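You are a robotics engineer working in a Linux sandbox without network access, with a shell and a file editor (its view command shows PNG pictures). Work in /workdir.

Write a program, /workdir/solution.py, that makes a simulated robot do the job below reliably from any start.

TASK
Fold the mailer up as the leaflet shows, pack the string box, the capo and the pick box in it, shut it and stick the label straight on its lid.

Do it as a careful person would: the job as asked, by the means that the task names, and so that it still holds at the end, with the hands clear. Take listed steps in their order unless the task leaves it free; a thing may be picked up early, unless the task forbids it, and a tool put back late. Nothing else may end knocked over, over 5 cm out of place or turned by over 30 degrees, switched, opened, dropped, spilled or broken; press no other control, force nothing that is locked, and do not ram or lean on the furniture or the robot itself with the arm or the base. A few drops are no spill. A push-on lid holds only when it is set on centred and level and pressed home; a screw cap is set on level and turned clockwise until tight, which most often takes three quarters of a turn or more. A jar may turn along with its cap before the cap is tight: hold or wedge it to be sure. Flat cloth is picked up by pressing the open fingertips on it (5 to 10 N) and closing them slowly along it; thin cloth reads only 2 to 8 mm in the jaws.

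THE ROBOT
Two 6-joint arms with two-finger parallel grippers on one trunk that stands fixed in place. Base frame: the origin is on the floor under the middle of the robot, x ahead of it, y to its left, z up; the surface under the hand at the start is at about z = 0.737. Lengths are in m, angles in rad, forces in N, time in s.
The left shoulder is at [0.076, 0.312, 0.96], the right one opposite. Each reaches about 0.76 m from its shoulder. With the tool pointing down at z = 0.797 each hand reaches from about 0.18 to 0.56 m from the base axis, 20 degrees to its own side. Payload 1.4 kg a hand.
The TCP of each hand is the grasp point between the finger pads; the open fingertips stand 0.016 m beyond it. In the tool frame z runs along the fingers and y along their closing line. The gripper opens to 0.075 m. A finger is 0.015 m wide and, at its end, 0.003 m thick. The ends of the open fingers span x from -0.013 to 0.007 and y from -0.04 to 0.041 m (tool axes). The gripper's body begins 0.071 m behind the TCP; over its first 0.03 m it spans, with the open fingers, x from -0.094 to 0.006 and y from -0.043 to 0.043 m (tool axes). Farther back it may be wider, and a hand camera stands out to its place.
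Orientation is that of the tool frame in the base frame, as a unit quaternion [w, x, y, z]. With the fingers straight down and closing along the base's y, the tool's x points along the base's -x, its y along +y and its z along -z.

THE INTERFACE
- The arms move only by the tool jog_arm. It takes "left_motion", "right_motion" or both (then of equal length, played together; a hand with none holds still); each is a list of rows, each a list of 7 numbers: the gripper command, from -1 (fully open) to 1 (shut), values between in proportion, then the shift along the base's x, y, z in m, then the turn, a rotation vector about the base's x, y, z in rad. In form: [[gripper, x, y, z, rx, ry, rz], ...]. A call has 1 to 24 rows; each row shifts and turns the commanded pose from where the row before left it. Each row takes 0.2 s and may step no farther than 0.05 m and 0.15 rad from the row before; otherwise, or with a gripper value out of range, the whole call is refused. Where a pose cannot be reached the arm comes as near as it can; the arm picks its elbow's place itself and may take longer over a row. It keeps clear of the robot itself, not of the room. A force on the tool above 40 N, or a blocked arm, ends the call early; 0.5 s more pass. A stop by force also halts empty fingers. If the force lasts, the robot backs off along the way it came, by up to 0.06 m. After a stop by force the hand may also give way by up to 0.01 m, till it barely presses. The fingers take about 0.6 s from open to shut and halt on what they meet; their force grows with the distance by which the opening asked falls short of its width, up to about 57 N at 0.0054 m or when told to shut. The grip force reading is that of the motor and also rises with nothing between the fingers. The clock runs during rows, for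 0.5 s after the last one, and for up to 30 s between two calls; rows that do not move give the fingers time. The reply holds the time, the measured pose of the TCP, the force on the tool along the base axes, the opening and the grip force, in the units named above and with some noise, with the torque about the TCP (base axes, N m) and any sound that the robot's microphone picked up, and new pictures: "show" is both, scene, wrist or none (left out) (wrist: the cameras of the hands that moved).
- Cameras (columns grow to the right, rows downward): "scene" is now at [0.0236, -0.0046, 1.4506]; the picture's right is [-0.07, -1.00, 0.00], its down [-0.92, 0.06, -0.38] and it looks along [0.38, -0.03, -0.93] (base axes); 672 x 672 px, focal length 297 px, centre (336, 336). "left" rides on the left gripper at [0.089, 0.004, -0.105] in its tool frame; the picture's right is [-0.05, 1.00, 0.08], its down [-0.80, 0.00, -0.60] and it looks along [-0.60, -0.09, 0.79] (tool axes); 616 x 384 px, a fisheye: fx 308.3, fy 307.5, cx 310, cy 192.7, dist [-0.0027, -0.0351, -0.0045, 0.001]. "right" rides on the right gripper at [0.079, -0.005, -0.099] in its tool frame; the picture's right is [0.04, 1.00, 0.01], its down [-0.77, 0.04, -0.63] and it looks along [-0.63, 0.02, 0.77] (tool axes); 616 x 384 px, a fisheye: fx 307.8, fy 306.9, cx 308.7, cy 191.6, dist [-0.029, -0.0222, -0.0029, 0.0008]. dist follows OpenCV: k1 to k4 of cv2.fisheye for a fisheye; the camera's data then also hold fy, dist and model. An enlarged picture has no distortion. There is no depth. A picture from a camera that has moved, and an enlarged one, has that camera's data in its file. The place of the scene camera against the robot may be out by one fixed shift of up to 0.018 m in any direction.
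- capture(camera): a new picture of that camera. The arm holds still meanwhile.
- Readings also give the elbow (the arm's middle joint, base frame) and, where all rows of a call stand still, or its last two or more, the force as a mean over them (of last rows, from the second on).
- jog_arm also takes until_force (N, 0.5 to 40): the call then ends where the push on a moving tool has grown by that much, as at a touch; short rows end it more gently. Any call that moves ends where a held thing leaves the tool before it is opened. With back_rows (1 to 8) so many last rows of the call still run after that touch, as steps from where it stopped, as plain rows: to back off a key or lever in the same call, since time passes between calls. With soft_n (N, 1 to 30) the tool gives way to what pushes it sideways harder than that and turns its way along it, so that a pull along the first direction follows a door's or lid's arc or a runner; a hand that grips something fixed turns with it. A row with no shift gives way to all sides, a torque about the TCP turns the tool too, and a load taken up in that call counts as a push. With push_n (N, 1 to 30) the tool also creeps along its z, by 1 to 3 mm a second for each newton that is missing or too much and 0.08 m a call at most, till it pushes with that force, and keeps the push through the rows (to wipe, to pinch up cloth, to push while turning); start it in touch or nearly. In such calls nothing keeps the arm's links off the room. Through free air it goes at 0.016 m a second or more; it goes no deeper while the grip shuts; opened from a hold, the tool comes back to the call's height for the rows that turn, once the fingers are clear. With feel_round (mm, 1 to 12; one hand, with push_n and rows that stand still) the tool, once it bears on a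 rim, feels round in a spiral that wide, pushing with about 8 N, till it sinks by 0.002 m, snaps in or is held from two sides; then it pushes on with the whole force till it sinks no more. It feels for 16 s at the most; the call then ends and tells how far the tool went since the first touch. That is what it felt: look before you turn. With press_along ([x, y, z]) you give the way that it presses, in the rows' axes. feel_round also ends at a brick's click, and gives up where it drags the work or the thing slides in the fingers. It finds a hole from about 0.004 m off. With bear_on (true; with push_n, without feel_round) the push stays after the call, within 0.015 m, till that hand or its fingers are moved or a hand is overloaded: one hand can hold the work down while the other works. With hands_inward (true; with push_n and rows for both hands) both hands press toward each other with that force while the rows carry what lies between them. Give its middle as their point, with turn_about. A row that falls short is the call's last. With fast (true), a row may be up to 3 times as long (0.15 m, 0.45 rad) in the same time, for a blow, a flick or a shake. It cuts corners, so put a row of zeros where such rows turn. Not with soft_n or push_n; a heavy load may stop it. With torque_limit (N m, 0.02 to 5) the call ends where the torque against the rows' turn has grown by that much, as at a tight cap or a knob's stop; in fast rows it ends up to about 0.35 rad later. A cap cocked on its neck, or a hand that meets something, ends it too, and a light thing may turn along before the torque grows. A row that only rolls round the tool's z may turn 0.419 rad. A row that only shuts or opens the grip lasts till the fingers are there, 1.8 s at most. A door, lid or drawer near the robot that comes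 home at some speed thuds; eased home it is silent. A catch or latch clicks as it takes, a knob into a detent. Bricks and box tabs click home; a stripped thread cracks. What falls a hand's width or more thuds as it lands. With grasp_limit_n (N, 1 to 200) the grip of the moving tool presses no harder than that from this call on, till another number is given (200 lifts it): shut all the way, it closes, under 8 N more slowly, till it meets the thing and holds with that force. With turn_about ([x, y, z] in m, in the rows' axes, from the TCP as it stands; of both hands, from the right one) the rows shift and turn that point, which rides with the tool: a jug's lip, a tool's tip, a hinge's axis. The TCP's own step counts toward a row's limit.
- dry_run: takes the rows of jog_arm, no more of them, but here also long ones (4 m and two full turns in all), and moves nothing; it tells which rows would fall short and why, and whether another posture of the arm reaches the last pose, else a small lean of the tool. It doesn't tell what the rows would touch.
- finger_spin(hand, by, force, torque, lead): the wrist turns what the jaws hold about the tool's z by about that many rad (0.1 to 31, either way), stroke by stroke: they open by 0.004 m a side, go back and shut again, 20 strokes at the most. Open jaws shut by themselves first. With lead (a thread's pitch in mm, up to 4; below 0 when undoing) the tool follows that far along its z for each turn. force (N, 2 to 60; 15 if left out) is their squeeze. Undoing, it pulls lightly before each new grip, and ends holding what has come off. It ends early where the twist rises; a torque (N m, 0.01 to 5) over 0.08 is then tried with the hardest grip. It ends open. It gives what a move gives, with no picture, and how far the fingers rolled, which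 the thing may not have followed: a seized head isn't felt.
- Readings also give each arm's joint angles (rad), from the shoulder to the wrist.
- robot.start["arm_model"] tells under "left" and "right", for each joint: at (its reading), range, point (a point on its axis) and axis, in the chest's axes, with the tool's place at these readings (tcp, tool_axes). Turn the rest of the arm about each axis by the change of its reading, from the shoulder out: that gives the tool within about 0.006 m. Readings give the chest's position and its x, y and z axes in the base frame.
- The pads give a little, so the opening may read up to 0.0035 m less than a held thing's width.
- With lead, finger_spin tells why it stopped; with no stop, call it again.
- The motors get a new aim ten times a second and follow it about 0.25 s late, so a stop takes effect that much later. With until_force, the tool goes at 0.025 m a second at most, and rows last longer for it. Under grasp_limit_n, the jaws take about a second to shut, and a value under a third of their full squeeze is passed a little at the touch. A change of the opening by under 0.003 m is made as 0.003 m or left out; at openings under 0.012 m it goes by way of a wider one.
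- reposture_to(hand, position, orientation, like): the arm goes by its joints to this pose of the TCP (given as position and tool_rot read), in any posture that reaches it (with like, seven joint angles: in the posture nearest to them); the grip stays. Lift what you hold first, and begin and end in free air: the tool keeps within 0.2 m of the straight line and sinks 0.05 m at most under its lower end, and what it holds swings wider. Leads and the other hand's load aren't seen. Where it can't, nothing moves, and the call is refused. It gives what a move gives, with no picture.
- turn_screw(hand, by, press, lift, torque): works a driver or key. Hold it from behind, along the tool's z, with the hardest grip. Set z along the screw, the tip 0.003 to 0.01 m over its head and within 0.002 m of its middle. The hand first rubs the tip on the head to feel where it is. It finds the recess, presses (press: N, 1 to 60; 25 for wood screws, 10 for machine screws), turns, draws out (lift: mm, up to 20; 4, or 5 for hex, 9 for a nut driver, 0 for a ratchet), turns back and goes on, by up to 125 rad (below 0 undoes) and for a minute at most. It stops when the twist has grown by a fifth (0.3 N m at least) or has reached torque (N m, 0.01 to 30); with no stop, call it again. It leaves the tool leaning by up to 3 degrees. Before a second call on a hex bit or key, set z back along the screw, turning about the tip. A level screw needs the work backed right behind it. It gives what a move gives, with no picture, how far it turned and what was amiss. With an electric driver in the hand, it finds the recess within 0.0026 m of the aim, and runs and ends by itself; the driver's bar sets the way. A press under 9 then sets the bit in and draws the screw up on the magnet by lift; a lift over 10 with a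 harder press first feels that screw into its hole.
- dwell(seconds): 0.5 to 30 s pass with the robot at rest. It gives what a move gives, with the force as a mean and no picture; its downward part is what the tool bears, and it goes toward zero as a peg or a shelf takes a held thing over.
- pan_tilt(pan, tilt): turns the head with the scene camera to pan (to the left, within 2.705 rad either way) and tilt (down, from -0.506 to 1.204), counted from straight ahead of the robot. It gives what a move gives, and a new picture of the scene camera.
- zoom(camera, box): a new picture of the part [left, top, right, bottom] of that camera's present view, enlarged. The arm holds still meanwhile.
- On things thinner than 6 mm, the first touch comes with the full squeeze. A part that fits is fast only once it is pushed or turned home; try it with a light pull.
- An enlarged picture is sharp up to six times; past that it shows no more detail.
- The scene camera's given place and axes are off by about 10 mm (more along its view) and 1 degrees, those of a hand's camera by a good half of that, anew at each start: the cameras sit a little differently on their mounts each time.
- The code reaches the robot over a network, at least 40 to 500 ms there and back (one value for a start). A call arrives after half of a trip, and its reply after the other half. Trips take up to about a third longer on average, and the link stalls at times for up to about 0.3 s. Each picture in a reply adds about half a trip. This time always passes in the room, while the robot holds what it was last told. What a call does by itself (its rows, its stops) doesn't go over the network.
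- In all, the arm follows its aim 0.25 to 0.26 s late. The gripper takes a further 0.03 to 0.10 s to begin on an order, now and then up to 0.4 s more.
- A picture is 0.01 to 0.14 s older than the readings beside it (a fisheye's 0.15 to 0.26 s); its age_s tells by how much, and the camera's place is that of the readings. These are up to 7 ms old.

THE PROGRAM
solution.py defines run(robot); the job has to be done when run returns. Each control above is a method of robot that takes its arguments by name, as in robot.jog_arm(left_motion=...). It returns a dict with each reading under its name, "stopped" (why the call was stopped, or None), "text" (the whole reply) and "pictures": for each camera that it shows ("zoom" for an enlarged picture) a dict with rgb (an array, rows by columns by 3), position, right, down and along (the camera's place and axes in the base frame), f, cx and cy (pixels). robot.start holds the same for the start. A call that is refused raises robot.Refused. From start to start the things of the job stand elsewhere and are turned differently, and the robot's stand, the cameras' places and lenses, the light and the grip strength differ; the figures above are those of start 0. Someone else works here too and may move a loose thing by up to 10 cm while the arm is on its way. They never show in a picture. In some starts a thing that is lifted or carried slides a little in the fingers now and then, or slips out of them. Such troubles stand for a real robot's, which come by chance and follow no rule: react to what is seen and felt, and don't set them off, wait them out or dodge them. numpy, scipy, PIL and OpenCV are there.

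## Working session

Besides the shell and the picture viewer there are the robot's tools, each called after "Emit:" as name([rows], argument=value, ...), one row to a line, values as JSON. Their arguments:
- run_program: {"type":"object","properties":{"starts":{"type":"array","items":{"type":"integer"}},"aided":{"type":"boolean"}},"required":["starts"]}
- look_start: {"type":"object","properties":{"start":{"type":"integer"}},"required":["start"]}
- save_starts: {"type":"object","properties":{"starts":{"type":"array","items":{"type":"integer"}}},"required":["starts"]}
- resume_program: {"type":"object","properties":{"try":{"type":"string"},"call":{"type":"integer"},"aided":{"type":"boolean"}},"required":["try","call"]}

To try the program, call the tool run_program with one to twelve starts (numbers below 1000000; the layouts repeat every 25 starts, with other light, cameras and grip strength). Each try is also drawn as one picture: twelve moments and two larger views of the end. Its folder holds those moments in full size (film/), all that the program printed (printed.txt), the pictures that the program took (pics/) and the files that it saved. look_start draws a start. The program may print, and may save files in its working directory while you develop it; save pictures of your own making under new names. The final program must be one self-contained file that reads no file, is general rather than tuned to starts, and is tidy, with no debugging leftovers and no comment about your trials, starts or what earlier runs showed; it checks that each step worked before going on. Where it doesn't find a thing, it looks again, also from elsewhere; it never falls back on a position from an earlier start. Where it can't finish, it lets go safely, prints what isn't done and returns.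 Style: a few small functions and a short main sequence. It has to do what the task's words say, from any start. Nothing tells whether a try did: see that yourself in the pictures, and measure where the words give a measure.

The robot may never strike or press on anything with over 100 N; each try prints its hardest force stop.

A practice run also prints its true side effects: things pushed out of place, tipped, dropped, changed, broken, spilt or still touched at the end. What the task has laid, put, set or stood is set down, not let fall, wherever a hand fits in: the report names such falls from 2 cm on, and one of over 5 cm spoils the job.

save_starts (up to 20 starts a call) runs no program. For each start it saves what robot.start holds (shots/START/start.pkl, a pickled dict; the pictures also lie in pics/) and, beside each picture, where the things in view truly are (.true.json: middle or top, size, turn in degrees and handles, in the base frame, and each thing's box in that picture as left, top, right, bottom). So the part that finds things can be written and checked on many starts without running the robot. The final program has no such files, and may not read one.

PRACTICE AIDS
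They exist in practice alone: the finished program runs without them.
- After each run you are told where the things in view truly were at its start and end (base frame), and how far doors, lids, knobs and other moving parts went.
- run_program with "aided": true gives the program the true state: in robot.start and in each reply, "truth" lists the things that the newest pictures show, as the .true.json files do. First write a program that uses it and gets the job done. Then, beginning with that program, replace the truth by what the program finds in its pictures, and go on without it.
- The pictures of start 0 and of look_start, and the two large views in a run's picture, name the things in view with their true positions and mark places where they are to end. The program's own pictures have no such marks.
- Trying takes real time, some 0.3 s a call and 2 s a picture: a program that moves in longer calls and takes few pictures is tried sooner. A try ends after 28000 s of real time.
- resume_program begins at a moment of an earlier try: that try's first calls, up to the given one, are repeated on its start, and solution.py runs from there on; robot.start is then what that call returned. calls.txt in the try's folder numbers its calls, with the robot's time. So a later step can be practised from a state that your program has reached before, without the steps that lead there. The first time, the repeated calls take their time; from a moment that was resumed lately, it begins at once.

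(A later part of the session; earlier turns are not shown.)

```bash
cd /workdir; cat src/i_sides.py src/j_pack.py src/k_lid.py src/l_label.py src/m_main.py
```

```text
# ---------------------------------------------------------------- ears and side walls

def ear_options(rig, hand, wall, peak):
    """Ways to push an ear of a standing wall round with the shut fingertips, low down so that the wall is not bent back.
    For each step the hand leans so that it clears the lid, and turns as little as may be from the step before."""
    s, name = SIDE[hand], wall[0] + "ear" + END[hand]
    ear, upward, card = crease(rig, name, 72 * FORE[wall]), crease(rig, wall, 0).along(rig.world.angle(wall)), rig.world.card([name])
    leans = A([leaning(rig.way(s * np.cos(way), -np.sin(way)), tilt, -s * roll)
               for tilt, way, roll in product(range(8, 49, 8), rad(np.arange(-60, 121, 20)), range(-40, 121, 20))])
    turning = 5 * (3 - np.einsum("aij,bij->ab", leans, leans))
    dislikes, costs, chains = np.zeros(len(leans)), np.zeros(len(leans)), [[]] * len(leans)
    for k, angle in enumerate(np.linspace(rig.world.angle(name) - 16, peak, 10)):
        overhang = ((ear.along(angle + 90) + upward / 12) @ leans @ FINGER_EDGES.T).max(1)
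        dislike = 2 * (1 + leans[:, 2, 2]) + short(-overhang, -0.009, 0.003) * (angle > 140)
        pushes = [[pose.back(0.06), pose.back(0.03)] * (k == 0) + [pose] for R in leans for pose in [sweeping(ear, 43, angle, R, 35, upward)]]
        before = (costs + turning).argmin(1)
        costs = (costs + turning).min(1) + np.minimum(rig.rate(hand, list(zip(dislike, pushes)), card)[0], 1000)
        dislikes, chains = dislikes[before] + dislike / 3, [chains[j] + push for j, push in zip(before, pushes)]
    for j in costs.argsort()[:25]:
        yield dislikes[j], Way(push=chains[j], leave=[pose.moved(UP * 0.005) for pose in chains[j][-2:-4:-1]] + [chains[j][-3].back(0.06)])


def hold_for_side(rig, hand, force):
    """The plan by which the other hand holds the mailer while this one works at its side."""
    other = OTHER[hand]
    if rig.world.angle("outer" + END[other]) > 80:
        return wall_grip_options(rig, other, 22), rig.world.card([name + END[other] for name in ("outer", "top", "inner", "fear", "bear")])
    return pin_options(rig, [(abs(u - 40) / 30, SIDE[other] * u, -4) for u in (25, 40, 58)], force), rig.world.card(lid=rig.world.angle("lid") + 8)


def fold_ear(rig, hand, wall):
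    world, ear = rig.world, wall[0] + "ear" + END[hand]

    def step(tries):
        way = set_to(rig, FOR_SIDES, hand, (ear_options(rig, hand, wall, 170 + 4 * tries), world.card([ear])), hold_for_side(rig, hand, 16))
        rig.move({hand: way.push}, step=0.015, wait=10 + 10 * tries)
        rig.move({hand: way.leave}, step=0.02)
        world.expect(**{ear: 90})

    def is_in(tries):
        look(rig, {ear: range(0, 121, 3)})
        return world.angle(ear) > 82 - 3 * tries
    persist(rig, f"folding the {hand} {wall} ear in", step, is_in)


def side_lift_options(rig, hand):
    """Ways to prise a side flap up, bend its inner wall over, take that by the faces and lift the outer wall with it."""
    s, outer = SIDE[hand], crease(rig, "outer" + END[hand], -8)
    lying = rig.world.angle("top" + END[hand]) < 20
    for slant, lean, camera in product((-8, 0, 8), (0, 12, 24, 32), (s, -s)):
        def held(angle, direction, radius=25, gap=0.0, force=0.0):
            return Pose(outer.next(55, angle).at(radius, direction), outer.tool(direction, s * lean, camera), gap, force * outer.along(angle + 90))

        def behind(direction, radius=59.6, overlap=16, angle=0, gap=0.0, force=0.0):
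            return outer.next(55, angle).pushing(radius, direction, outer.tool(72, s * lean, camera), gap, overlap, force)
        up = prise_way(outer, 114.6, 20, slant, camera, 8)[:6] + [
            prise_way(outer.next(55, 7), 59.6, a, np.interp(a, (20, 80), (slant, s * lean)), camera, grip)[-1]
            for a, grip in ((10, 7), (30, 5.5), (48, 4.5), (65, 4), (80, 3.5), (93, 2.5))]
        yield (slant / 5) ** 2 + lean / 20, Way(
            prise=up * lying, under=[behind(75, 82, 0, gap=0.05), behind(55, 82, 0), behind(30, 82, 0), behind(8, 69, 0)],
            bend=[behind(a, angle=lift, force=1.8) for a, lift in ((45, 7), (75, 7), (100, 6), (120, 4), (140, 1), (155, 0), (168, 0))],
            over=[behind(a) for a in (150, 120, 90, 60)] + [held(0, 80, 80), held(0, 88, 75, 0.06), held(0, 88, gap=0.06)], pinch=[held(0, 88)],
            lift=[held(20, 94, force=4.5), held(42, 98, force=4.5), held(62, 102, force=4)],
            leave=[held(34, 100), held(30, 100, gap=0.04), held(30, 92, 75, OPEN)])


def lift_side(rig, hand):
    world, flap = rig.world, [name + END[hand] for name in ("outer", "top", "inner")]
    way = set_to(rig, FOR_SIDES, hand, (side_lift_options(rig, hand), world.card(flap)), hold_for_side(rig, hand, 18))
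    if way.prise:
        prise(rig, hand, way.prise)
    rig.push(hand, way.under, step=0.02)
    rig.push(hand, way.bend, step=0.012, wait=18)
    rig.push(hand, way.over, step=0.02)
    pinch(rig, hand, way.pinch)
    rig.push(hand, way.lift, step=0.01, wait=16)
    rig.push(hand, way.leave, step=0.012)
    world.expect(**dict(zip(flap, (28, 66, 0))))


def side_roll_options(rig, hand):
    """Ways to stand a side wall up with one finger, tip its inner wall over with the other and squeeze it home."""
    s, start = SIDE[hand], rig.world.angle("outer" + END[hand])
    for place, lean, camera in product((-6, -16), (12, 20, 28), (s, -s)):
        outer = crease(rig, "outer" + END[hand], place)

        def fork(angle, tool, gap=OPEN, overlap=12, force=3.5, length=56):
            return outer.pushing(length, angle, outer.tool(tool, s * lean, camera), max(gap, 0.0094), overlap, force).moved(gap=gap)
        yield (lean / 25) ** 2 - (place + 6) / 20, Way(
            near=[fork(start, 85, OPEN, -30, 0, 75), fork(start - 6, 65, OPEN, -15, 0, 66), fork(start - 10, 55, OPEN, 8, 0)],
            stand=[fork(35, 52), fork(55, 46), fork(72, 40), fork(85, 36)],
            roll=[fork(*pose, 2.5) for pose in ((84, 36, 0.04, 12), (84, 55, 0.04, 13), (84, 72, 0.04, 16), (85, 84, 0.044, 22),
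                                                (86, 90, 0.044, 32), (87, 90, 0.04, 42))],
            home=[fork(88, 90, 0, 42, 1), fork(90, 93, 0, 50, 0)],
            leave=[fork(90, 90, gap, overlap, 0).moved(outer.flat * out) for gap, overlap, out in (
                (0.03, 48, 0.008), (0.04, 20, 0.015), (0.07, -20, 0.035), (0.07, -70, 0.035))])


def press_home(rig, hand, squeeze, deep):
    """Work the inner wall in over the ears, then stroke it down till its tabs click into the floor."""
    for _ in range(8):
        rig.move({hand: [squeeze]}, step=0.008, wait=4, grasp_limit_n=200)
        gap = rig.gap(hand)
        if gap < 0.012:
            rig.move({hand: [squeeze, deep.moved(force=-18 * UP)]}, step=0.012, wait=4, grasp_limit_n=22)
            rig.move({hand: [deep]}, step=0.015)
            if rig.heard("click"):
                return
        rig.move({hand: [squeeze.moved(gap=min(gap + 0.016, OPEN))]}, step=0.008, wait=1, grasp_limit_n=200)


def roll_side(rig, hand):
    world, flap = rig.world, [name + END[hand] for name in ("outer", "top", "inner", "fear", "bear")]
    way = set_to(rig, FOR_SIDES, hand, (side_roll_options(rig, hand), world.card(flap)), hold_for_side(rig, hand, 18))
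    rig.heard("click")
    rig.move({hand: way.near}, step=0.02)
    rig.track(hand, way.stand)
    rig.trim[hand] *= 0
    rig.move({hand: way.roll}, step=0.008, wait=2)
    press_home(rig, hand, *way.home)
    rig.push(hand, way.leave[:1], wait=3, grasp_limit_n=200)
    rig.move({hand: way.leave}, step=0.02)
    world.expect(**dict(zip(flap, (90, 84, 96))))


def fold_side(rig, hand):
    world = rig.world
    outer, top, inner = (name + END[hand] for name in ("outer", "top", "inner"))

    def step(_):
        (roll_side if world.angle(outer) > 15 and world.angle(top) + world.angle(inner) > 45 else lift_side)(rig, hand)

    def stands(_):
        look(rig, {outer: range(0, 96, 4), top: range(-int(world.angle(inner)), 181 - int(world.angle(inner)), 6)})
        return world.angle(outer) > 80 and world.angle(top) + world.angle(inner) > 165
    persist(rig, f"folding the {hand} side wall", step, stands, 7)
    world.fix(front=88, back=88, **{outer: 90, top: 84, inner: 96, "fear" + END[hand]: 90, "bear" + END[hand]: 90})
# ---------------------------------------------------------------- packing

SLOT = {"string box": 52, "pick box": -54, "capo": -2}      # where each thing goes, along u (mm)


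def pick_options(thing):
    """Ways to take a thing by its sides."""
    middle, axes, half = thing
    for quarter, lean, side in product(range(4), (-30, -15, 0, 15, 25, 35), (0, -7, 7, -14, 14)):
        width, base = 2 * half[1 - quarter % 2], axes @ rot(UP * quarter * np.pi / 2)
        grip = Pose(middle + UP * (0.007 - half[2]), rot(base[:, 0] * rad(side)) @ base @ rot([0, -rad(lean), 0]) @ DOWN)
        ready = grip.moved(gap=min(width + 0.026, OPEN))
        if width < 0.063:
            yield (lean / 25) ** 2 + (side / 5) ** 2 + 3 * (quarter % 2), Way(
                near=[ready.moved(UP * h) for h in (0.075, 0.022)], take=[ready, grip], lift=[grip.moved(UP * h) for h in (0.025, 0.085)])


def place_options(rig, thing, grip, u):
    """Ways to set a thing that is held in this grip down in the mailer, its length from front to back."""
    across, level = np.arctan2(*(rig.way(0, 1) @ thing.axes)[1::-1]), unit(grip.R[:, 1] * LEVEL)
    width = 2 * thing.half @ np.abs(level @ thing.axes)
    for v, turn in product((4, -4, -12), (across, across + np.pi)):
        place = Pose(rig.at(u, v, CARD + 7 + abs(u) / 25), rot(rig.way(0, -1) * u / 440) @ rot(UP * turn) @ rot(np.cross(grip.R[:, 1], level)) @ grip.R)
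        if v - thing.half[0] * 1000 > -48:
            yield (4 - v) / 10, Way(near=[place.moved(UP * h) for h in (0.08, 0.026)], lower=[place],
                                    leave=[place.moved(UP * h, gap=width + 0.007) for h in (0, 0.07)])


def plan_packing(rig, name):
    """The hand, and its ways to take a thing and to set it down."""
    thing, card, plans = rig.obstacles.pop(name), rig.world.card(), []
    picks = list(pick_options(thing))
    for hand in HANDS:
        for (_, pick), cost in zip(picks, rig.rate(hand, picks, card)[0]):
            places = list(place_options(rig, thing, pick.take[1], SLOT[name]))
            R, t = motion(rig.world.place(), FOR_SIDES - [0, 0.08 * SIDE[hand], 0])
            elsewhere = rig.rate(hand, [(dislike + 15, way.carried(R, t)) for dislike, way in places], card @ R.T + t)[0].min()
            plans.append((cost + min(rig.rate(hand, places, card)[0].min(), elsewhere, 200), hand, pick, places))
    rig.obstacles[name] = thing
    cost, hand, pick, places = min(plans, key=lambda plan: plan[0])
    if cost == np.inf:
        raise Trouble("no hand reaches it")
    return hand, pick, make_room(rig, {hand: (places, card)}, FOR_SIDES)[hand]


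def put_in(rig, name):
    world, thing, (hand, pick, place) = rig.world, rig.obstacles[name], plan_packing(rig, name)

    def check_grip():
        if rig.gap(hand) < 0.015:
            raise Trouble("it is not in the fingers")
    rig.travel({hand: pick[0]})
    seen = find_item(name, rig.view(hand), thing.middle * LEVEL + rig.at(0, 0) * UP, 0.08)
    make_sure(rig, is_near(seen, thing), thing.middle)
    pick = pick.carried(np.eye(3), ((seen or thing).middle - thing.middle) * LEVEL)
    rig.move({hand: pick.near})
    rig.settle(hand)
    rig.move({hand: pick.take[:1]}, step=0.012)
    rig.move({hand: pick.take[1:]}, wait=6, grasp_limit_n=10)
    rig.move({hand: pick.lift}, step=0.02)
    check_grip()
    try:
        rig.travel({hand: place[0]}, thing.half[0])
        check_mailer(rig)
    except Trouble:
        rig.travel({hand: pick[-1]}, thing.half[0])
        rig.move({hand: pick[::-1]}, step=0.012)
        raise
    rig.move({hand: place.near}, step=0.02)
    rig.settle(hand)
    check_grip()
    rig.move({hand: place.lower}, step=0.01)
    rig.move({hand: place.leave}, step=0.015)
    rig.obstacles[name] = thing._replace(middle=place.lower[0].p)


def pack(rig, name):
    def is_in(_):
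        thing = rig.obstacles[name] = locate(rig, name, rig.obstacles[name].middle)
        look(rig)
        return abs(rig.local(thing.middle)[0] - SLOT[name]) < 15 and abs(rig.local(thing.middle)[1]) < 45
    is_in(0)
    persist(rig, f"packing the {name}", lambda _: put_in(rig, name), is_in, 5)
    del rig.obstacles[name]
# ---------------------------------------------------------------- the lid

LID = ["lid", "tuck", "wingL", "wingR"]


def backstop(rig, hand):
    """The plan by which a hand stands its shut fingers on the table right behind the back wall."""
    s, options = SIDE[hand], []
    for u, tilt, away, far in product((38, 48), (44, 52), (0.02, 0.15), ((0.08, 0.035, 0), (0.045, 0.025, 0.05), (0, 0.02, 0.07))):
        hold = pressing(rig.at(s * u, 74, 1), tilted(rig, (s, away), tilt, (0, -1)), 10)
        near = [hold[0].moved(rig.world.box()[0] @ (A(far) * [s, 1, 1])), hold[0].moved(rig.way(s, 0.4) * 0.01)]
        options.append(((u - 38) / 10 + 5 * away + 30 * far[2], Way(near=near, hold=hold[1:])))
    return options, rig.world.card(["back"])


def wing_options(rig, hand, peak):
    """Ways to take a wing of the standing lid by its faces from above and bend it in."""
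    name, s = "wing" + END[hand], SIDE[hand]
    wing, start = crease(rig, name, 198), rig.world.angle(name)
    for lean in (50, 58, 65):
        def held(angle, gap=0.0):
            return Pose(wing.at(29, angle), wing.tool(angle, -s * lean, s), gap)
        yield (lean - 50) / 4, Way(pinch=[held(start, 0.04).back(0.05), held(start, 0.04), held(start)],
                                   bend=[held(angle) for angle in np.linspace(start, peak, 8)[1:]],
                                   leave=[held(90), held(90, 0.03), held(90, 0.03).back(0.06)])


def tuck_options(rig, hand, wanted):
    """Ways to take the tuck flap by its faces and bend it forward."""
    s, a, b = SIDE[hand], rig.world.angle("lid"), rig.world.angle("tuck")
    for u, lean, camera, peak in product((0, s * 25), (0, 15, 30, 42), (1, -1), wanted - A([0, 9, 18])):
        lid = crease(rig, "lid", u)

        def held(angle, bend, radius=27, gap=0.0):
            return Pose(lid.next(119.5, angle).at(radius, angle + bend), lid.tool(angle + bend, s * lean, camera), gap)
        yield (lean / 30) ** 2 + (wanted - peak) / 4 + abs(u) / 50, Way(
            pinch=[held(a, b, 75, 0.05), held(a, b, gap=0.05), held(a, b)],
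            bend=[held(*angles) for angles in np.linspace((a, b), (-6, peak), 6)[1:]],
            leave=[held(0, 0.58 * peak, radius, gap) for radius, gap in ((27, 0), (27, 0.04), (75, 0.04))])


def fold_flap(rig, hand, name, options, peak, least):
    """Bend a wing or the tuck flap until it stays at the least angle."""
    world = rig.world

    def step(tries):
        way = set_to(rig, FOR_LID, hand, (options(rig, hand, peak + 6 * tries), world.card(LID)), backstop(rig, OTHER[hand]))
        pinch(rig, hand, way.pinch, 0.02)
        rig.move({hand: way.bend}, step=0.015, wait=22)
        rig.move({hand: way.leave}, step=0.02)
        world.expect(**{name: least + 5})

    def is_bent(tries):
        look(rig, {"lid": range(-10, 21, 2), name: range(0, 111, 4)})
        return world.angle(name) > least - 3 * tries
    persist(rig, f"folding the lid's {'tuck flap' if name == 'tuck' else hand + ' wing'}", step, is_bent)


def nearer_hand(rig):
    return LEFT if rig.at(0, 0)[1] > -0.02 else RIGHT


def fold_lid_flaps(rig):
    for hand in (RIGHT, LEFT):
        fold_flap(rig, hand, "wing" + END[hand], wing_options, 154, 79)
    fold_flap(rig, nearer_hand(rig), "tuck", tuck_options, 105, 40)


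def shut_options(rig, hand):
    """Ways to lead the lid down with one finger on the tuck flap, steering that in behind the front wall, and the other on the lid."""
    s, a, b = SIDE[hand], rig.world.angle("lid"), rig.world.angle("tuck")
    lid, play = crease(rig, "lid", -s * 45), rig.way(0, 1) * 0.006
    for lean, camera in product((0, 12, 24, 34), (1, -1)):
        lead = [Pose(lid.next(119.5, angle).at(38, angle + bend, -CARD / 2) + play * (back > 0) - gap / 2 * lid.along(tool + 90),
                     lid.tool(tool, s * lean, camera), gap, back * rig.way(0, 1) - down * UP)
                for angle, bend, tool, gap, back, down in (
                    (a, b, 10, 0.05, 0, 0), (a + 12, b + 8, 10, 0.05, 0, 1), (30, 78, 10, 0.05, 0, 2.5), (41, 100, 16, 0.046, 2, 2.5),
                    (49, 116, 22, 0.039, 2.3, 2.3), (57, 119, 26, 0.039, 2, 2), (66, 118, 30, 0.039, 1.5, 2), (75, 116, 32, 0.039, 1.5, 2))]
        home = [lid.pushing(119.5, angle, lid.tool(tool, s * lean, camera), gap, reach).moved(play, force=-down * UP)
                for angle, tool, gap, reach, down in ((75, 12, 0.044, 40, 1.5), (77, -8, 0.06, 42, 1.5), (91, -8, 0.06, 42, 4))]
        yield (lean / 20) ** 2, Way(near=[lead[0].moved(-far * lid.along(a + b + 110)) for far in (0.03, 0.007)],
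                                    lower=lead[:5], insert=lead[5:], home=home, leave=[home[-1].eased(UP * 0.07)])


def lead_lid_down(rig):
    world, hand = rig.world, nearer_hand(rig)
    way = set_to(rig, FOR_LID, hand, (shut_options(rig, hand), world.card(LID)), backstop(rig, OTHER[hand]))
    rig.move({hand: way.near})
    rig.settle(hand)
    rig.track(hand, way.lower, 0.016)
    ready = rig.goal[hand]
    rig.move({hand: [ready.moved(gap=0.018)]}, wait=18)
    rig.move({hand: [ready]}, wait=2)
    rig.track(hand, way.insert, 0.012)
    rig.trim[hand] *= 0.5
    rig.track(hand, way.home, 0.012)
    rig.call("dwell", seconds=3)
    rig.trim[hand] *= 0
    rig.push(hand, way.leave, step=0.02)
    world.expect(back=90, lid=90, tuck=90, wingL=90, wingR=90)


def shut_lid(rig):
    def is_shut(_):
        look(rig, {"lid": range(0, 95, 3), "tuck": range(40, 121, 10)})
        return rig.world.angle("lid") > 84
    persist(rig, "shutting the lid", lambda _: lead_lid_down(rig), is_shut, 2)
    rig.world.fix(back=90, lid=90, tuck=90, wingL=90, wingR=90)
# ---------------------------------------------------------------- the label

LABEL_U, LID_TOP = 17, 57       # where the leaflet has the label, and the shut lid's height (mm)


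def peel_options(label):
    """Ways to take the label by the edge that stands up from the feeder."""
    edge = Hinge(label.middle - 0.025 * label.axes[:, 0], label.axes[:, 1], -label.axes[:, 0])
    for angle, lean in product((35, 42, 49, 56, 62), (0, -8, 8)):
        grip = Pose(edge.at(5, 35), edge.tool(angle, lean, -1))
        ready = grip.moved(gap=0.062 * np.sin(rad(angle)))
        yield (angle - 35) / 4 + abs(lean) / 2, Way(near=[ready.back(0.04), ready.back(0.003)], take=[grip.moved(gap=0.02), grip],
                                                   peel=[grip.moved(UP * 0.1)])


def lay_options(rig, grip, label):
    """Ways to lay the held label on the lid, far end first, and to draw the fingers off its near end."""
    square = rig.world.box()[0] @ rot(UP * np.pi / 2) @ label.axes.T @ grip.R
    for tilt in (50, 42, 34):
        R = rot(rig.way(1, 0) * (rad(tilt) - np.arctan2(square[:, 2] @ rig.way(0, 1), -square[2, 2]))) @ square
        lay = [Pose(rig.at(LABEL_U, 45 - r * np.cos(a), LID_TOP + r * np.sin(a)), R) for a, r in np.linspace((rad(45), 68), (rad(4), 66), 6)]
        free = lay[-1].moved(R[:, 1] * np.sign(R[2, 1]) * 0.006, gap=0.012)
        yield (50 - tilt) / 4, Way(near=[Pose(rig.at(LABEL_U, -20, 170), R), Pose(rig.at(LABEL_U, -28, 130), R), lay[0]], lay=lay[1:], open=[free],
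                                   leave=[free.moved(rig.way(0, -1) * 0.044), free.moved(rig.way(0, -1) * 0.044 + UP * 0.03)])


def peel_label(rig, way):
    label = rig.obstacles["label"]
    rig.travel({RIGHT: way[0]})
    seen = find_label(rig.view(RIGHT), label.middle * LEVEL + rig.at(0, 0) * UP, 0.1)
    make_sure(rig, is_near(seen, label), label.middle)
    rig.move({RIGHT: way.near}, step=0.012)
    rig.settle(RIGHT)
    rig.move({RIGHT: way.take}, wait=4, grasp_limit_n=200)
    rig.move({RIGHT: way.peel}, step=0.006)
    if rig.gap(RIGHT) < 0.0001:
        raise Trouble("it is not in the fingers")


def stick_label(rig):
    world, things = rig.world, rig.obstacles
    label, feeder = things.pop("label"), things.pop("feeder")
    try:
        peel = rig.best({RIGHT: (list(peel_options(label)), world.card())})[RIGHT]
    finally:
        things.update(label=label, feeder=feeder)

    def plans():
        return {RIGHT: (list(lay_options(rig, peel.take[-1], label)), world.card(LID + ["front"])),
                LEFT: (pin_options(rig, [(0, LABEL_U, 25)], 6, LID_TOP), world.card())}
    make_room(rig, plans(), FOR_LID)
    peel_label(rig, peel)
    world.find(rig.close_view(rig.at(0, 0), 0.25))
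    ways = rig.best(plans())
    rig.travel({RIGHT: ways[RIGHT][0]}, 0.07)
    rig.move({RIGHT: ways[RIGHT].near}, step=0.012)
    rig.settle(RIGHT)
    rig.move({RIGHT: ways[RIGHT].lay}, step=0.005)
    rig.travel({LEFT: ways[LEFT][0]})
    take_hold(rig, {LEFT: ways[LEFT]})
    rig.move({RIGHT: ways[RIGHT].open}, wait=3)
    rig.move({RIGHT: ways[RIGHT].leave}, step=0.005)


def rub_label(rig):
    """Stroke the label down from its middle toward both ends."""
    hand = nearer_hand(rig)
    options = [((tilt / 25) ** 2, Way(strokes=[pose for u, v in product((0, -19, 19), (-38, 38)) for pose in (
        *pressing(rig.at(LABEL_U + u, -v / 8, LID_TOP), R, 4), *pressing(rig.at(LABEL_U + u, v, LID_TOP), R, 4)[::-1])])) for tilt, R in LEANS[::3]]
    way = rig.best({hand: (options, rig.world.card())})[hand]
    rig.travel({hand: way[0]})
    rig.move({hand: way}, step=0.012)
    rig.park()


def label_lid(rig):
    def is_on(_):
        look(rig)
        if find_label(rig.close_view(rig.at(0, 0), 0.16), rig.at(0, 0, LID_TOP) - UP * LABEL_HEIGHT, 0.13):
            return True
        note_label(rig, locate(rig, "label", rig.obstacles["label"].middle))
    is_on(0)
    persist(rig, "sticking the label on", lambda _: stick_label(rig), is_on)
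    rub_label(rig)
# ---------------------------------------------------------------- the job

def square_up(rig):
    """Turn the blank, if need be, so that its lid points away from the robot."""
    def is_square(_):
        look(rig)
        return np.cos(rig.world.place()[2] - FOR_WALLS[2]) > np.cos(rad(30))
    if not is_square(0):
        persist(rig, "turning the blank", lambda _: shift_mailer(rig, PLACES[place_dislikes(rig, FOR_WALLS).argmin()]), is_square)


def steps():
    yield "finding the things", get_bearings
    yield "turning the blank", square_up
    for wall in FORE:
        yield f"raising the {wall} wall", partial(raise_wall, wall=wall)
    for hand, wall in product(HANDS, FORE):
        yield f"folding the {hand} {wall} ear in", partial(fold_ear, hand=hand, wall=wall)
    for hand in HANDS:
        yield f"folding the {hand} side wall", partial(fold_side, hand=hand)
    for name in SLOT:
        yield f"packing the {name}", partial(pack, name=name)
    yield "folding the lid's flaps", fold_lid_flaps
    yield "shutting the lid", shut_lid
    yield "sticking the label on", label_lid


def run(robot):
    rig, to_do = Rig(robot), list(steps())
    try:
        while to_do:
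            to_do[0][1](rig)
            del to_do[0]
    except (Trouble, robot.Refused) as trouble:
        print(f"Stopped: {trouble}. Not done: {', '.join(what for what, _ in to_do)}.")
```

```bash
cd /workdir; cat dev/dbg.py; cat mk.py tr mo; cat dev/off.py dev/v.py; ls runs | tail -20
```

```text
# ---- development helpers
import pickle,base64,zlib,time,builtins,traceback,io
np.set_printoptions(suppress=True,precision=1,linewidth=170)
RIG=[None]
def MOCK(rig=None): return type((rig or RIG[0]).robot).__name__=='Mock'
def print(*a,**k):
    r=RIG[0]; a=(getattr(r,'n',0),)+a
    if r is None or MOCK(r): builtins.print(*a,**k)
    else:
        with open('trace.txt','a') as f: builtins.print(*a,file=f,**k)
def wrap(owner,name):
    def deco(f):
        old=getattr(owner,name) if owner else globals()[name]
        def new(*a,**k): return f(old,*a,**k)
        if owner: setattr(owner,name,new)
        else: globals()[name]=new
    return deco
TRUTH={}
@wrap(Rig,'call')
def _(old,self,control,**k):
    RIG[0]=self; self.now.pop('truth',None); r=old(self,control,**k); self.n=getattr(self,'n',0)+1
    if 1:
        t=r.get('truth') or []; TRUTH.update({x['name']:dict(x,n=self.n) for x in (t['things'] if isinstance(t,dict) else t)})
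    if control in('jog_arm','dwell'):
        extra=[l for l in r['text'].split('\n') if l and not l.startswith(('t:','left_','right_','chest','head','truth','left joints','right joints','pictures','stops so far'))]
        if r['stopped'] or extra: print('  !',(r['stopped'] or '')[:90],[e[:100] for e in extra if 'stopped' not in e[:12].lower()])
    return r
class PK(pickle.Pickler):
    def persistent_id(s,o):
        if isinstance(o,(Pose,Block)): return (type(o).__name__,tuple(o))
        if isinstance(o,(Arm,World)): return (type(o).__name__,{k:v for k,v in vars(o).items() if k!='prior'})
        if isinstance(o,View): return ('View',{k:v for k,v in dict(vars(o),rgb=o.rgb.shape,hands=None,marks=None).items() if k not in('cues','clues')})
class UP_(pickle.Unpickler):
    def persistent_load(s,i):
        c=globals()[i[0]]
        if isinstance(i[1],tuple): return c(*i[1])
        o=c.__new__(c); vars(o).update(i[1])
        if c is View: o.rgb=np.zeros(o.rgb,np.uint8)
        return o
def mark(rig,name=None):
    if MOCK(rig) and name is None: return
    d={k:v for k,v in vars(rig).items() if k!='robot'}; d['now']={k:v for k,v in rig.now.items() if k not in('pictures','truth')}; d['TRUTH']=TRUTH
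    with open(f'mark_{name or rig.n}.pkl','wb') as f: PK(f).dump(d)
def restore(robot):
    d=UP_(io.BytesIO(zlib.decompress(base64.b64decode(STATE)))).load(); TRUTH.update(d.pop('TRUTH'))
    if type(robot).__name__=="Mock": robot.resume(d)
    rig=RIG[0]=Rig.__new__(Rig); rig.robot=robot; vars(rig).update(d); rig.now.update(robot.start); rig.world.arms=rig.arms; vars(rig.world).setdefault('locked',[]); return rig
SHORT={'front wall':'front','back wall':'back','lid':'lid','tuck flap':'tuck'}
for s_,k_ in(('right','R'),('left','L')):
    for a_,b_ in(('front ear','fear'),('back ear','bear'),('outer wall','outer'),('wall top','top'),('inner wall','inner'),('lid wing','wing')): SHORT[s_+' '+a_]=b_+k_
def angles(): return {SHORT[n[7:]]:t['now'] for n,t in TRUTH.items() if n.startswith('mailer') and 'now' in t and t.get('n',0)>=RIG[0].n-1}
LAST={}
def box_error(rig):
    m=TRUTH.get('mailer')
    if not m: return ''
    e=rig.world.place()-[*m['centre'][:2],rad(m['yaw'])]; e=A([e[0]*1000,e[1]*1000,(np.degrees(e[2])+180)%360-180])
    return 'err %s'%e.round().astype(int)+(' TILT %s'%m['tilt'] if m['tilt']>1 else '')
def tell(rig,tag='',est=True):
    a=angles(); ch={k:v for k,v in sorted(a.items()) if abs(v-LAST.get(k,0))>1.5 or est and abs(v-rig.world.angle(k))>6}; LAST.update(ch); p=rig.world.place()
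    print(' ',tag,'(%.3f %.3f %.0f)'%(p[0],p[1],np.degrees(p[2])),box_error(rig),' '.join(f'{k}={v:.0f}'+(f'~{rig.world.angle(k):.0f}' if est and abs(v-rig.world.angle(k))>2 else '') for k,v in ch.items()))
def overlay(rig,view,name):
    im=view.rgb.copy(); uv,good=view.marks
    for q,g in zip(uv,good): cv2.circle(im,(int(round(q[0])),int(round(q[1]))),1,(0,255,0) if g else (255,0,0),-1)
    cv2.imwrite(f'ov_{rig.n:03d}_{name}.jpg',im[...,::-1])
def peek(rig,u=0,v=20,w=30,half=.2,tag='peek'):
    if not MOCK(rig): rig.close_view(rig.at(u,v,w),half); tell(rig,tag,False)
def show(rig,h,tag=''):
    R=rig.world.box()[0]
    print(tag,h[0],'at',rig.local(rig.pose(h)[0]).round().astype(int),'e',((rig.goal[h].p-rig.pose(h)[0])@R*1000).round().astype(int),'F',(A(rig.now[h+'_wrist_force'])@R).round().astype(int),'trim',(rig.trim[h]@R*1000).round().astype(int),'gap %.1f'%(rig.gap(h)*1000))
def describe(rig,P):
    R=rig.world.box()[0].T@P.R; b=-R[:,2]
    return f"{rig.local(P.p).round().astype(int)} t{np.degrees(np.arccos(min(b[2],1))):.0f}@{np.degrees(np.arctan2(b[1],b[0])):.0f} c@{np.degrees(np.arctan2(R[1,0],R[0,0])):.0f}"
def why(rig,h,options,card=None,n=2):
    card=rig.world.card() if card is None else card
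    cost,balls=rig.rate(h,options,card,False); arm=rig.arms[h]
    sl=[arm.slack(arm.inverse(A([p.p for p in o[1]]),A([p.R for p in o[1]]))).min() for o in options]
    for i in np.lexsort((-A(sl),cost))[:n]:
        way=options[i][1]; q=arm.inverse(A([p.p for p in way]),A([p.R for p in way])); S=np.minimum(q-arm.range[:,0],arm.range[:,1]-q); c=balls[i,:,0]
        def at(M): k=np.unravel_index(M.argmin(),M.shape); return '%.0f@%d/%d'%(M.min()*1000,*k)
        s='table '+at((c[...,2]-RADII-rig.at(0,0)[2])+(np.arange(len(RADII))<2))
        for name,b in rig.obstacles.items():
            D=b.distance(c)-RADII
            if D.min()<.02: s+=f' {name} '+at(D)
        print('   why',h[0],i,'cost %.1f d%.1f'%(cost[i],options[i][0]),'slack',at(S),s,'card',at(cKDTree(card).query(c)[0]-RADII+(np.arange(len(RADII))<2)),'|',describe(rig,way[len(way)//2]))
COST=[0]
@wrap(Rig,'weigh')
def _(old,self,plans,tips=0.0,least=np.inf):
    r=old(self,plans,tips,least)
    if least==np.inf: COST[:]=r[0],plans
    return r
def explain(rig,plans,ways):
    for h,(o,c) in plans.items(): why(rig,h,[x for x in o if x[1] is ways[h]] if ways else o,c)
@wrap(Rig,'best')
def _(old,self,plans,tips=0.0):
    try: w=old(self,plans,tips)
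    except Trouble: print('  no plan','travel' if tips else ''); explain(self,plans,None); raise
    if not tips or COST[0]>25: print('  best %.0f'%COST[0],'travel' if tips else ' | '.join(h[0]+describe(self,w[h][0]) for h in w))
    if COST[0]>25: explain(self,plans,w)
    return w
@wrap(None,'make_room')
def _(old,rig,plans,wish):
    t=time.process_time(); p0=rig.world.place()
    try: w=old(rig,plans,wish)
    except Trouble: print('  no room'); explain(rig,plans,None); raise
    R,tt=motion(p0,rig.world.place()); now={h:([(0,w[h])],plans[h][1]@R.T+tt) for h in plans}
    c=rig.weigh(now)[0]
    print('  plan %.0f %.0fs'%(c,time.process_time()-t),' | '.join(h[0]+describe(rig,w[h][0]) for h in plans))
    if c>15: explain(rig,now,None)
    return w
@wrap(None,'move_mailer')
def _(old,rig,goal):
    print('  MOVE to (%.3f %.3f %.0f)'%(*goal[:2],np.degrees(goal[2])),'crowd',crowding(rig,np.linspace(rig.world.place(),goal,5))); old(rig,goal)
@wrap(World,'see')
def _(old,self,view,*a,**k):
    rig=RIG[0]
    if rig is not None and MOCK(rig) and not hasattr(rig,'offline'): return True
    p=self.place(); x0=self.x.copy(),self.P.copy(); r=old(self,view,*a,**k); d=self.place()-p
    if rig is not None and not MOCK(rig) and not LOOKING and rig.stage!='finding the things': record(rig,view.name,x0,None)
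    if rig is None or MOCK(rig): return r
    overlay(rig,view,view.name[0])
    if not r or view.share<.7 or np.linalg.norm(d[:2])>.0025 or abs(d[2])>.02: print('   see',view.name,'%.2f'%view.share,'n',len(view.marks[0]),(d*[1000,1000,57.3]).round(1),box_error(rig))
    return r
@wrap(None,'look')
def _(old,rig,*a):
    if MOCK(rig) and not hasattr(rig,'offline'): return
    x0=rig.world.x.copy(),rig.world.P.copy(); LOOKING.append(rig.n+1)
    try: old(rig,*a)
    finally:
        n=LOOKING.pop(); tell(rig,'look')
        if not MOCK(rig): record(rig,'zoom',x0,[{k:list(v) for k,v in c.items()} for c in a],n)
LOOKING=[]; CHEAT=False
def record(rig,name,x0,searches,n=None):
    with open('data.pkl','ab') as f: pickle.dump(dict(n=n or rig.n,name=name,x=x0[0],P=x0[1],searches=searches,stage=rig.stage,now={k:v for k,v in rig.now.items() if k not in('pictures','truth','text')},angles=angles(),box=TRUTH.get('mailer'),after=rig.world.x.copy()),f)
FMAX={h:0 for h in HANDS}
@wrap(Rig,'move')
def _(old,self,ways,*a,**k):
    old(self,ways,*a,**k)
    for h in HANDS: FMAX[h]=max(FMAX[h],np.linalg.norm(self.now[h+'_wrist_force']))
    if k.get('wait',0)>=10 and not MOCK(self) and TRUTH: tell(self,' peak',False)
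@wrap(None,'let_go')
def _(old,rig):
    if not MOCK(rig) and TRUTH: tell(rig,' done F%.0f/%.0f'%tuple(FMAX.values()),False)
    FMAX.update({h:0 for h in HANDS}); old(rig)
@wrap(None,'persist')
def _(old,rig,what,step,*a):
    def st(n):
        mark(rig); print('-',what,n,'t=%.0f'%rig.now['t']); step(n)
    return old(rig,what,st,*a)
@wrap(None,'locate')
def _(old,rig,name,near):
    if MOCK(rig) and not hasattr(rig,'offline'): rig.park(); return rig.obstacles[name]
    b=old(rig,name,near); t=TRUTH.get(name)
    if t:
        e=(b.middle-t['centre'])*1000; dy=(np.degrees(np.arctan2(b.axes[1,0],b.axes[0,0]))-t['yaw']-90*(name=='label')+90)%180-90
        if np.linalg.norm(e)>4 or abs(dy)>2.5 or t['tilt']>2: print('  locate',name,'err',e,'%.1f'%dy,'tilt',t['tilt'])
    return b
_pose,_gap,_heard=Rig.pose,Rig.gap,Rig.heard
Rig.pose=lambda s,h: (s.goal[h].p.copy(),s.goal[h].R) if MOCK(s) else _pose(s,h)
Rig.gap=lambda s,h: max(s.goal[h].gap,.04 if s.stage.startswith('pack') else .0022) if MOCK(s) else _gap(s,h)
Rig.heard=lambda s,n: 1 if MOCK(s) else _heard(s,n)
def true_block(t,turn=0): return Block(A(t['centre']),rot(UP*rad((t['yaw']+turn+90)%180-90)),A(t['size'])[[1,0,2] if turn else [0,1,2]]/2)
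def mock_bearings(rig):
    global find_item,find_label
    seen=[]; find_label=lambda view,*a: (seen.append(1) if view.name!="scene" else None) or (rig.obstacles["label"] if seen else None)
    T={t['name']:t for t in rig.robot.start['truth']}; m=T['mailer']; w=rig.world; rig.turn_head(0,1.15)
    w.x[w.BOX]=[*m['centre'][:2],m['centre'][2]-.0014,0,0,rad(m['yaw'])]; w.reset(slice(None),w.x,0); middle=rig.at(0,0)
    for n in ITEMS: rig.obstacles[n]=true_block(T[n])
    note_label(rig,true_block(T['label'],90))
    rig.obstacles['tray']=true_block(T['spares tray']) if 'spares tray' in T else Block(rig.obstacles['capo'].middle*LEVEL+middle*UP,frame(UP,x=rig.obstacles['pick box'].middle-rig.obstacles['string box'].middle),A([.143,.085,.005]))
    view=rig.head; yaws=np.arcsin(rig.obstacles['label'].axes[1,0])+rad(np.arange(-6,7,1.5))
    rig.table=find_border(view,-brownness(view.rgb),.8,middle-[.17,0,0],(.11,.01),yaws)
    rig.obstacles["leaflet"]=find_border(view,whiteness(view.rgb),.36,rig.table.middle,(.04,.08),yaws)
    find_item=lambda name,*a: rig.obstacles[name]; World.search=lambda *a: None
    rig.park()
def drive(robot,last=None,first=None):
    rig=RIG[0]=restore(robot) if STATE else Rig(robot); todo=list(steps()); names=[n for n,_ in todo]
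    todo=todo[names.index(first or getattr(rig,'stage',names[0])):]; t0=time.time(); ok='ok'
    try:
        for name,step in todo:
            rig.stage=name; rig.n=getattr(rig,'n',0); mark(rig)
            (mock_bearings if MOCK(rig) and step is get_bearings else step)(rig)
            if step is get_bearings: tell(rig,'bearings'); print('  table',(rig.table.middle-rig.table.axes[:,0]*.5)*1000,'leaflet',(rig.obstacles['leaflet'].middle-rig.obstacles['leaflet'].axes[:,0]*.5)*1000)
            if MOCK(rig): mark(rig,name.replace(' ','_'))
            if last and last in name: break
    except Exception as e:
        ok='FAILED '+name+': '+repr(e); print('ERROR',ok,[(f.name,f.lineno) for f in traceback.extract_tb(e.__traceback__) if f.name not in('new','_','st')][1:])
    if not MOCK(rig): mark(rig)
    print('END',ok,'t=%.0f real %.0f cpu %.0f'%(rig.now['t'],time.time()-t0,time.process_time()))
    return rig
@wrap(None,'prise')
def _(old,rig,hand,way):
    old(rig,hand,way)
    if not MOCK(rig): tell(rig,' prised',False)
@wrap(None,'pinch')
def _(old,rig,hand,*a):
    try: old(rig,hand,*a)
    except Trouble:
        show(rig,hand); rig.view(hand); tell(rig,' nopinch',False); raise
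@wrap(None,'rub_label')
def _(old,rig):
    def rep():
        if MOCK(rig): return
        v=rig.close_view(rig.at(0,0),.16); b=find_label(v,rig.at(0,0,LID_TOP)-UP*LABEL_HEIGHT,.13); t=TRUTH.get('label'); m=TRUTH.get('mailer')
        print('  label seen',b and (rig.local(b.middle),np.degrees(np.arcsin(b.axes[:,0]@rig.way(1,0))).round(1)),'true',t and ((A(t['centre'])-m['centre'])@rot(UP*rad(m['yaw']))*1000,round(t['yaw']-m['yaw'],1)))
    rep(); old(rig); rep()
#!/usr/bin/env python3
# mk.py EXP [RUN MARK]: build solution.py from src + dev/dbg.py + dev/EXP.py (+ embedded state)
import sys,glob,os,zlib,base64
from m import rundir
s=''.join(open(f).read().rstrip()+'\n\n\n' for f in sorted(glob.glob('src/*.py')))
if sys.argv[1]=='final': s=s.rstrip()+'\n'
else:
    s+=open('dev/dbg.py').read()+'\n'
    if len(sys.argv)>2:
        d=rundir(sys.argv[2]) if sys.argv[2]!='mock' else '/tmp/mock'; b=open(f'{d}/mark_{sys.argv[3]}.pkl','rb').read()
        s+='STATE=%r\n'%base64.b64encode(zlib.compress(b)); print('resume',os.path.basename(d),'call',sys.argv[3])
    else: s+='STATE=None\n'
    s+=open(f'dev/{sys.argv[1]}.py').read()
open('solution.py','w').write(s); compile(s,'s','exec')
#!/bin/sh
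# tr RUN [from [to]]
grep -v 'look ([^)]*) err \[ *-\?[012] *-\?[012] *-\?[01]\] *$\| why \| see \| best \|locate\| plan [0-9] ' runs/$1/trace.txt | awk -v a=${2:-0} -v b=${3:-99999} '$1>=a && $1<=b' | sed 's/err \[ *-\?[012] *-\?[012] *-\?[01]\]//; s/  */ /g; s/crowd.*//; s/ t=[0-9]*$//; s/\(peak\|prised\|done F[0-9/]*\) ([^)]*)/\1/; s/folding the //; s/raising the //; s/: the force on the tool passed.*//' | cut -c1-170
#!/bin/sh
./mk.py "$@" && python3 dev/mock.py ${S:-13}
"""offline: load src + dbg, restore a mark, load a picture as a View"""
import sys,glob,json,pickle,zlib,base64,os
sys.path.insert(0,'/workdir'); sys.path.insert(0,'/workdir/dev')
from PIL import Image
from m import rundir
from mock import Mock
exec(compile(''.join(open(f).read()+'\n' for f in sorted(glob.glob('/workdir/src/*.py')))+open('/workdir/dev/dbg.py').read(),'all','exec'))
def load(run,name):
    global STATE
    d=rundir(run) if run!='mock' else '/tmp/mock'
    STATE=base64.b64encode(zlib.compress(open(f'{d}/mark_{name}.pkl','rb').read())); r=restore(Mock(int(d.split('start')[-1])%25 if run!='mock' else 13)); r.offline=1; return r
def picture(rig,run,pic):
    f=glob.glob(f'{rundir(run)}/pics/{pic}*.png')[0]; d=json.load(open(f[:-3]+'json')); d['rgb']=A(Image.open(f).convert('RGB'))
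    n=f[:-4].split('_')[-1]; return View(d,'scene' if n=='zoom' else n,rig.now,rig.arms)
def mockrig(n):
    rig=RIG[0]=Rig(Mock(n)); rig.stage=''; mock_bearings(rig); return rig
def records(run):
    out=[]
    with open(rundir(run)+'/data.pkl','rb') as f:
        while True:
            try: out.append(dict(pickle.load(f),run=run))
            except EOFError: return out
def stage(rig,r):
    rig.now.update(r['now']); rig.world.x,rig.world.P=r['x'].copy(),r['P'].copy(); rig.n=r['n']; return rig.world.aim(picture(rig,r['run'],picname(r['run'],r['n'])))
def picname(run,n):
    d=rundir(run); calls=[int(l.split()[0]) for l in open(d+'/calls.txt') if l.split()[3] in('zoom','capture','pan_tilt')]
    pics=sorted((os.path.basename(f)[:-4] for f in glob.glob(d+'/pics/*.png') if '/000_' not in f),key=lambda s:int(s.split('_')[0]))
    return pics[calls.index(n)]
def sheet(ims,cols,w):
    ims=[cv2.resize(i,(w,i.shape[0]*w//i.shape[1]),interpolation=cv2.INTER_AREA) for i in ims]; h=max(i.shape[0] for i in ims)
    M=np.zeros((h*-(-len(ims)//cols),w*cols,3),np.uint8)
    for k,i in enumerate(ims): M[k//cols*h:k//cols*h+i.shape[0],k%cols*w:k%cols*w+w]=i if i.ndim==3 else i[...,None]
    Image.fromarray(M).save('/tmp/a.png')
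exec(open('/workdir/dev/off.py').read())
run=sys.argv[1]; d=rundir(run)
calls=[(int(l.split()[0]),l.split()[3]) for l in open(d+'/calls.txt') if l.split()[3] in('zoom','capture','pan_tilt')]
ns=[]
for a in sys.argv[4:]:
    if '-' in a: lo,hi=map(int,a.split('-')); ns+=[n for n,_ in calls if lo<=n<=hi]
    else: ns.append(int(a))
ims=[]
for n in ns:
    im=A(Image.open(f'{d}/pics/{picname(run,n)}.png').convert('RGB')).copy(); cv2.putText(im,str(n),(5,30),0,1,(255,255,0),2); ims.append(im)
sheet(ims,int(sys.argv[2]),int(sys.argv[3]))
098_start12
098_start16
098_start3
098_start5
098_start9
099_start0
100_start0
101_start0
101_start12
101_start16
101_start3
101_start9
102_start0
102_start1
102_start12
102_start13
102_start16
102_start2
102_start3
102_start9
```

```bash
cd /workdir; ./tr 102_start3 560; ls dev; ls runs/102_start3 | head -50 | tr '\n' ' '; cat dev/all.py
```

```text
561 done F3/2 
564 - lid's right wing 0
564 MOVE to (0.410 -0.011 -98) 
575 done F8/1 err [-3 -1 -1] back=89
579 MOVE to (0.410 -0.080 -90) 
586 done F3/2 err [-4 -2 0] front=89
604 peak err [ 0 -1 3] lid=4 tuck=-12 wingR=150
605 done F12/2 err [-5 1 0] lid=6 tuck=-1 wingR=87
609 - lid's left wing 0
609 MOVE to (0.385 -0.004 -89) 
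612 ! ['the left forearm leant on something, up to 5 N']
613 ! ['the left forearm leant on something, up to 7 N']
614 ! ['the left forearm leant on something, up to 6 N']
615 ! ['the left forearm leant on something, up to 5 N']
616 ! ['the left forearm leant on something, up to 5 N']
617 ! ['the left forearm leant on something, up to 10 N']
623 done F9/2 err [ 0 11 0] TILT 6 innerL=91 lid=4
627 look (0.392 -0.009 -93) lid=6
627 MOVE to (0.392 0.061 -92) 
638 done F9/2 err [-6 0 0] innerL=88 topL=92
642 look (0.400 0.066 -93) topL=92~84
642 MOVE to (0.390 0.140 -90) 
646 ! ['the left forearm leant on something, up to 5 N']
647 ! ['the left forearm leant on something, up to 5 N']
648 ! ['the left forearm leant on something, up to 4 N']
650 ! ['the left forearm leant on something, up to 9 N']
651 ! ['the left forearm leant on something, up to 9 N']
652 ! ['the left forearm leant on something, up to 10 N']
654 done F7/2 err [ 9 -1 0] 
656 ! ['the left forearm leant on something, up to 4 N']
658 look (0.389 0.141 -93) innerL=88~96 topL=92~84 tuck=1
669 peak err [-1 6 -3] tuck=-10 wingL=149
670 done F3/14 err [-4 1 0] tuck=-1 wingL=87
674 look (0.391 0.143 -93) innerL=88~96 topL=92~84
674 - lid's tuck flap 0
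685 peak err [-6 0 0] TILT 6 lid=4 tuck=81
686 done F3/12 err [-6 2 0] lid=7 tuck=46
690 look (0.393 0.142 -95) innerL=88~96 topL=92~84
690 - shutting the lid 0
712 ! stopped in row 4 (left hand): the held thing left the tool; the commanded pose is now the []
713 ! stopped in row 2 (left hand): the held thing left the tool; the commanded pose is now the []
715 peak err [-1 3 -1] back=91 lid=35 tuck=158
721 ! stopped in row 1 (left hand): the held thing left the tool; the commanded pose is now the []
732 done F5/13 err [ 6 -1 -1] lid=53 tuck=93
736 look (0.387 0.143 -94) innerL=88~96 topL=92~84
736 - shutting the lid 1
761 peak err [-9 -3 3] back=89 lid=74 tuck=100
774 done F11/13 err [-10 -2 4] lid=53 tuck=97
778 look (0.419 0.150 -100) innerL=88~96 topL=92~84 tuck=93
778 ERROR FAILED shutting the lid: Trouble('shutting the lid does not work') [('shut_lid', 1897), ('persist', 1388)]
778 END FAILED shutting the lid: Trouble('shutting the lid does not work') t=1302 real 2028 cpu 72
all.py
base.py
cheat.py
dbg.py
ev.py
ev2.py
fr.py
lib.py
mock.py
off.py
probe.py
reach.py
rect.py
sl.py
tips.py
top.py
v.py
vis.py
calls.txt data.pkl film film.png mark_0.pkl mark_102.pkl mark_141.pkl mark_199.pkl mark_217.pkl mark_235.pkl mark_250.pkl mark_265.pkl mark_280.pkl mark_332.pkl mark_346.pkl mark_373.pkl mark_410.pkl mark_437.pkl mark_486.pkl mark_488.pkl mark_505.pkl mark_507.pkl mark_527.pkl mark_544.pkl mark_546.pkl mark_564.pkl mark_609.pkl mark_674.pkl mark_690.pkl mark_736.pkl mark_76.pkl mark_77.pkl mark_778.pkl ov_004_s.jpg ov_017_l.jpg ov_020_l.jpg ov_024_l.jpg ov_027_l.jpg ov_030_l.jpg ov_033_l.jpg ov_036_l.jpg ov_039_l.jpg ov_042_r.jpg ov_045_r.jpg ov_049_r.jpg ov_052_r.jpg ov_055_r.jpg ov_058_r.jpg ov_061_r.jpg ov_064_r.jpg def run(robot): drive(robot)
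```

```bash
cd /workdir; for d in runs/07[5-9]* runs/08* runs/09*; do f=$d/trace.txt; [ -f $f ] || f=$d/printed.txt; echo "$d $(wc -l < $f) $(grep -o 'lid=[0-9]*' $f | tail -1) $(grep -o 'tuck=[0-9]*' $f | tail -1)"; done | grep 'lid=[5-9][0-9]'; ls -t old 2>/dev/null | head; ls
```

```text
runs/077_start13 23 lid=60 tuck=102
runs/080_start13 43 lid=58 tuck=43
runs/081_start13 25 lid=56 tuck=41
runs/082_start13 33 lid=59 tuck=133
runs/083_start13 26 lid=58 tuck=44
runs/085_start13 32 lid=56 tuck=50
runs/086_start13 14 lid=67 tuck=102
runs/087_start13 12 lid=91 tuck=88
runs/089_start13 33 lid=74 tuck=100
runs/090_start13 36 lid=51 tuck=94
runs/091_start13 30 lid=91 tuck=95
runs/094_start13 22 lid=91 tuck=92
runs/095_start13 12 lid=89 tuck=92
dbg_old.py
x33.py
x32.py
x31.py
x30.py
x28.py
x29.py
x27.py
x26.py
old_lid.py
allmock
data
dev
ed.py
m.py
mk.py
mo
mont.py
old
pics
runs
shots
solution.py
src
start0
tr
```

```bash
cd /workdir; python3 dev/v.py 102_start3 3 440 690-778; sed -n '690,736p' runs/102_start3/calls.txt | cut -c1-110 | head -50
```

```text
690 1183.2 s zoom
691 1188.9 s jog_arm
692 1188.9 s zoom
693 1190.7 s jog_arm
694 1191.5 s jog_arm
695 1193.1 s jog_arm
696 1194.2 s jog_arm
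697 1195.3 s dwell
698 1195.3 s capture
699 1196.4 s jog_arm
700 1197.2 s jog_arm
701 1198.0 s jog_arm
702 1199.0 s jog_arm
703 1199.9 s jog_arm
704 1200.9 s jog_arm
705 1201.9 s jog_arm
706 1202.8 s jog_arm
707 1203.8 s jog_arm
708 1204.8 s jog_arm
709 1205.8 s jog_arm
710 1206.7 s jog_arm
711 1207.5 s jog_arm
712 1209.1 s jog_arm
713 1210.1 s jog_arm
714 1211.2 s jog_arm
715 1214.8 s jog_arm
716 1220.8 s jog_arm
717 1222.0 s jog_arm
718 1223.2 s jog_arm
719 1224.1 s jog_arm
720 1224.9 s jog_arm
721 1226.4 s jog_arm
722 1227.4 s jog_arm
723 1228.2 s jog_arm
724 1229.0 s jog_arm
725 1229.8 s jog_arm
726 1231.3 s jog_arm
727 1232.3 s jog_arm
728 1233.3 s jog_arm
729 1234.2 s jog_arm
730 1235.2 s jog_arm
731 1238.8 s dwell
732 1240.2 s jog_arm
733 1241.1 s jog_arm
734 1243.3 s jog_arm
735 1248.0 s jog_arm
736 1248.0 s zoom
```

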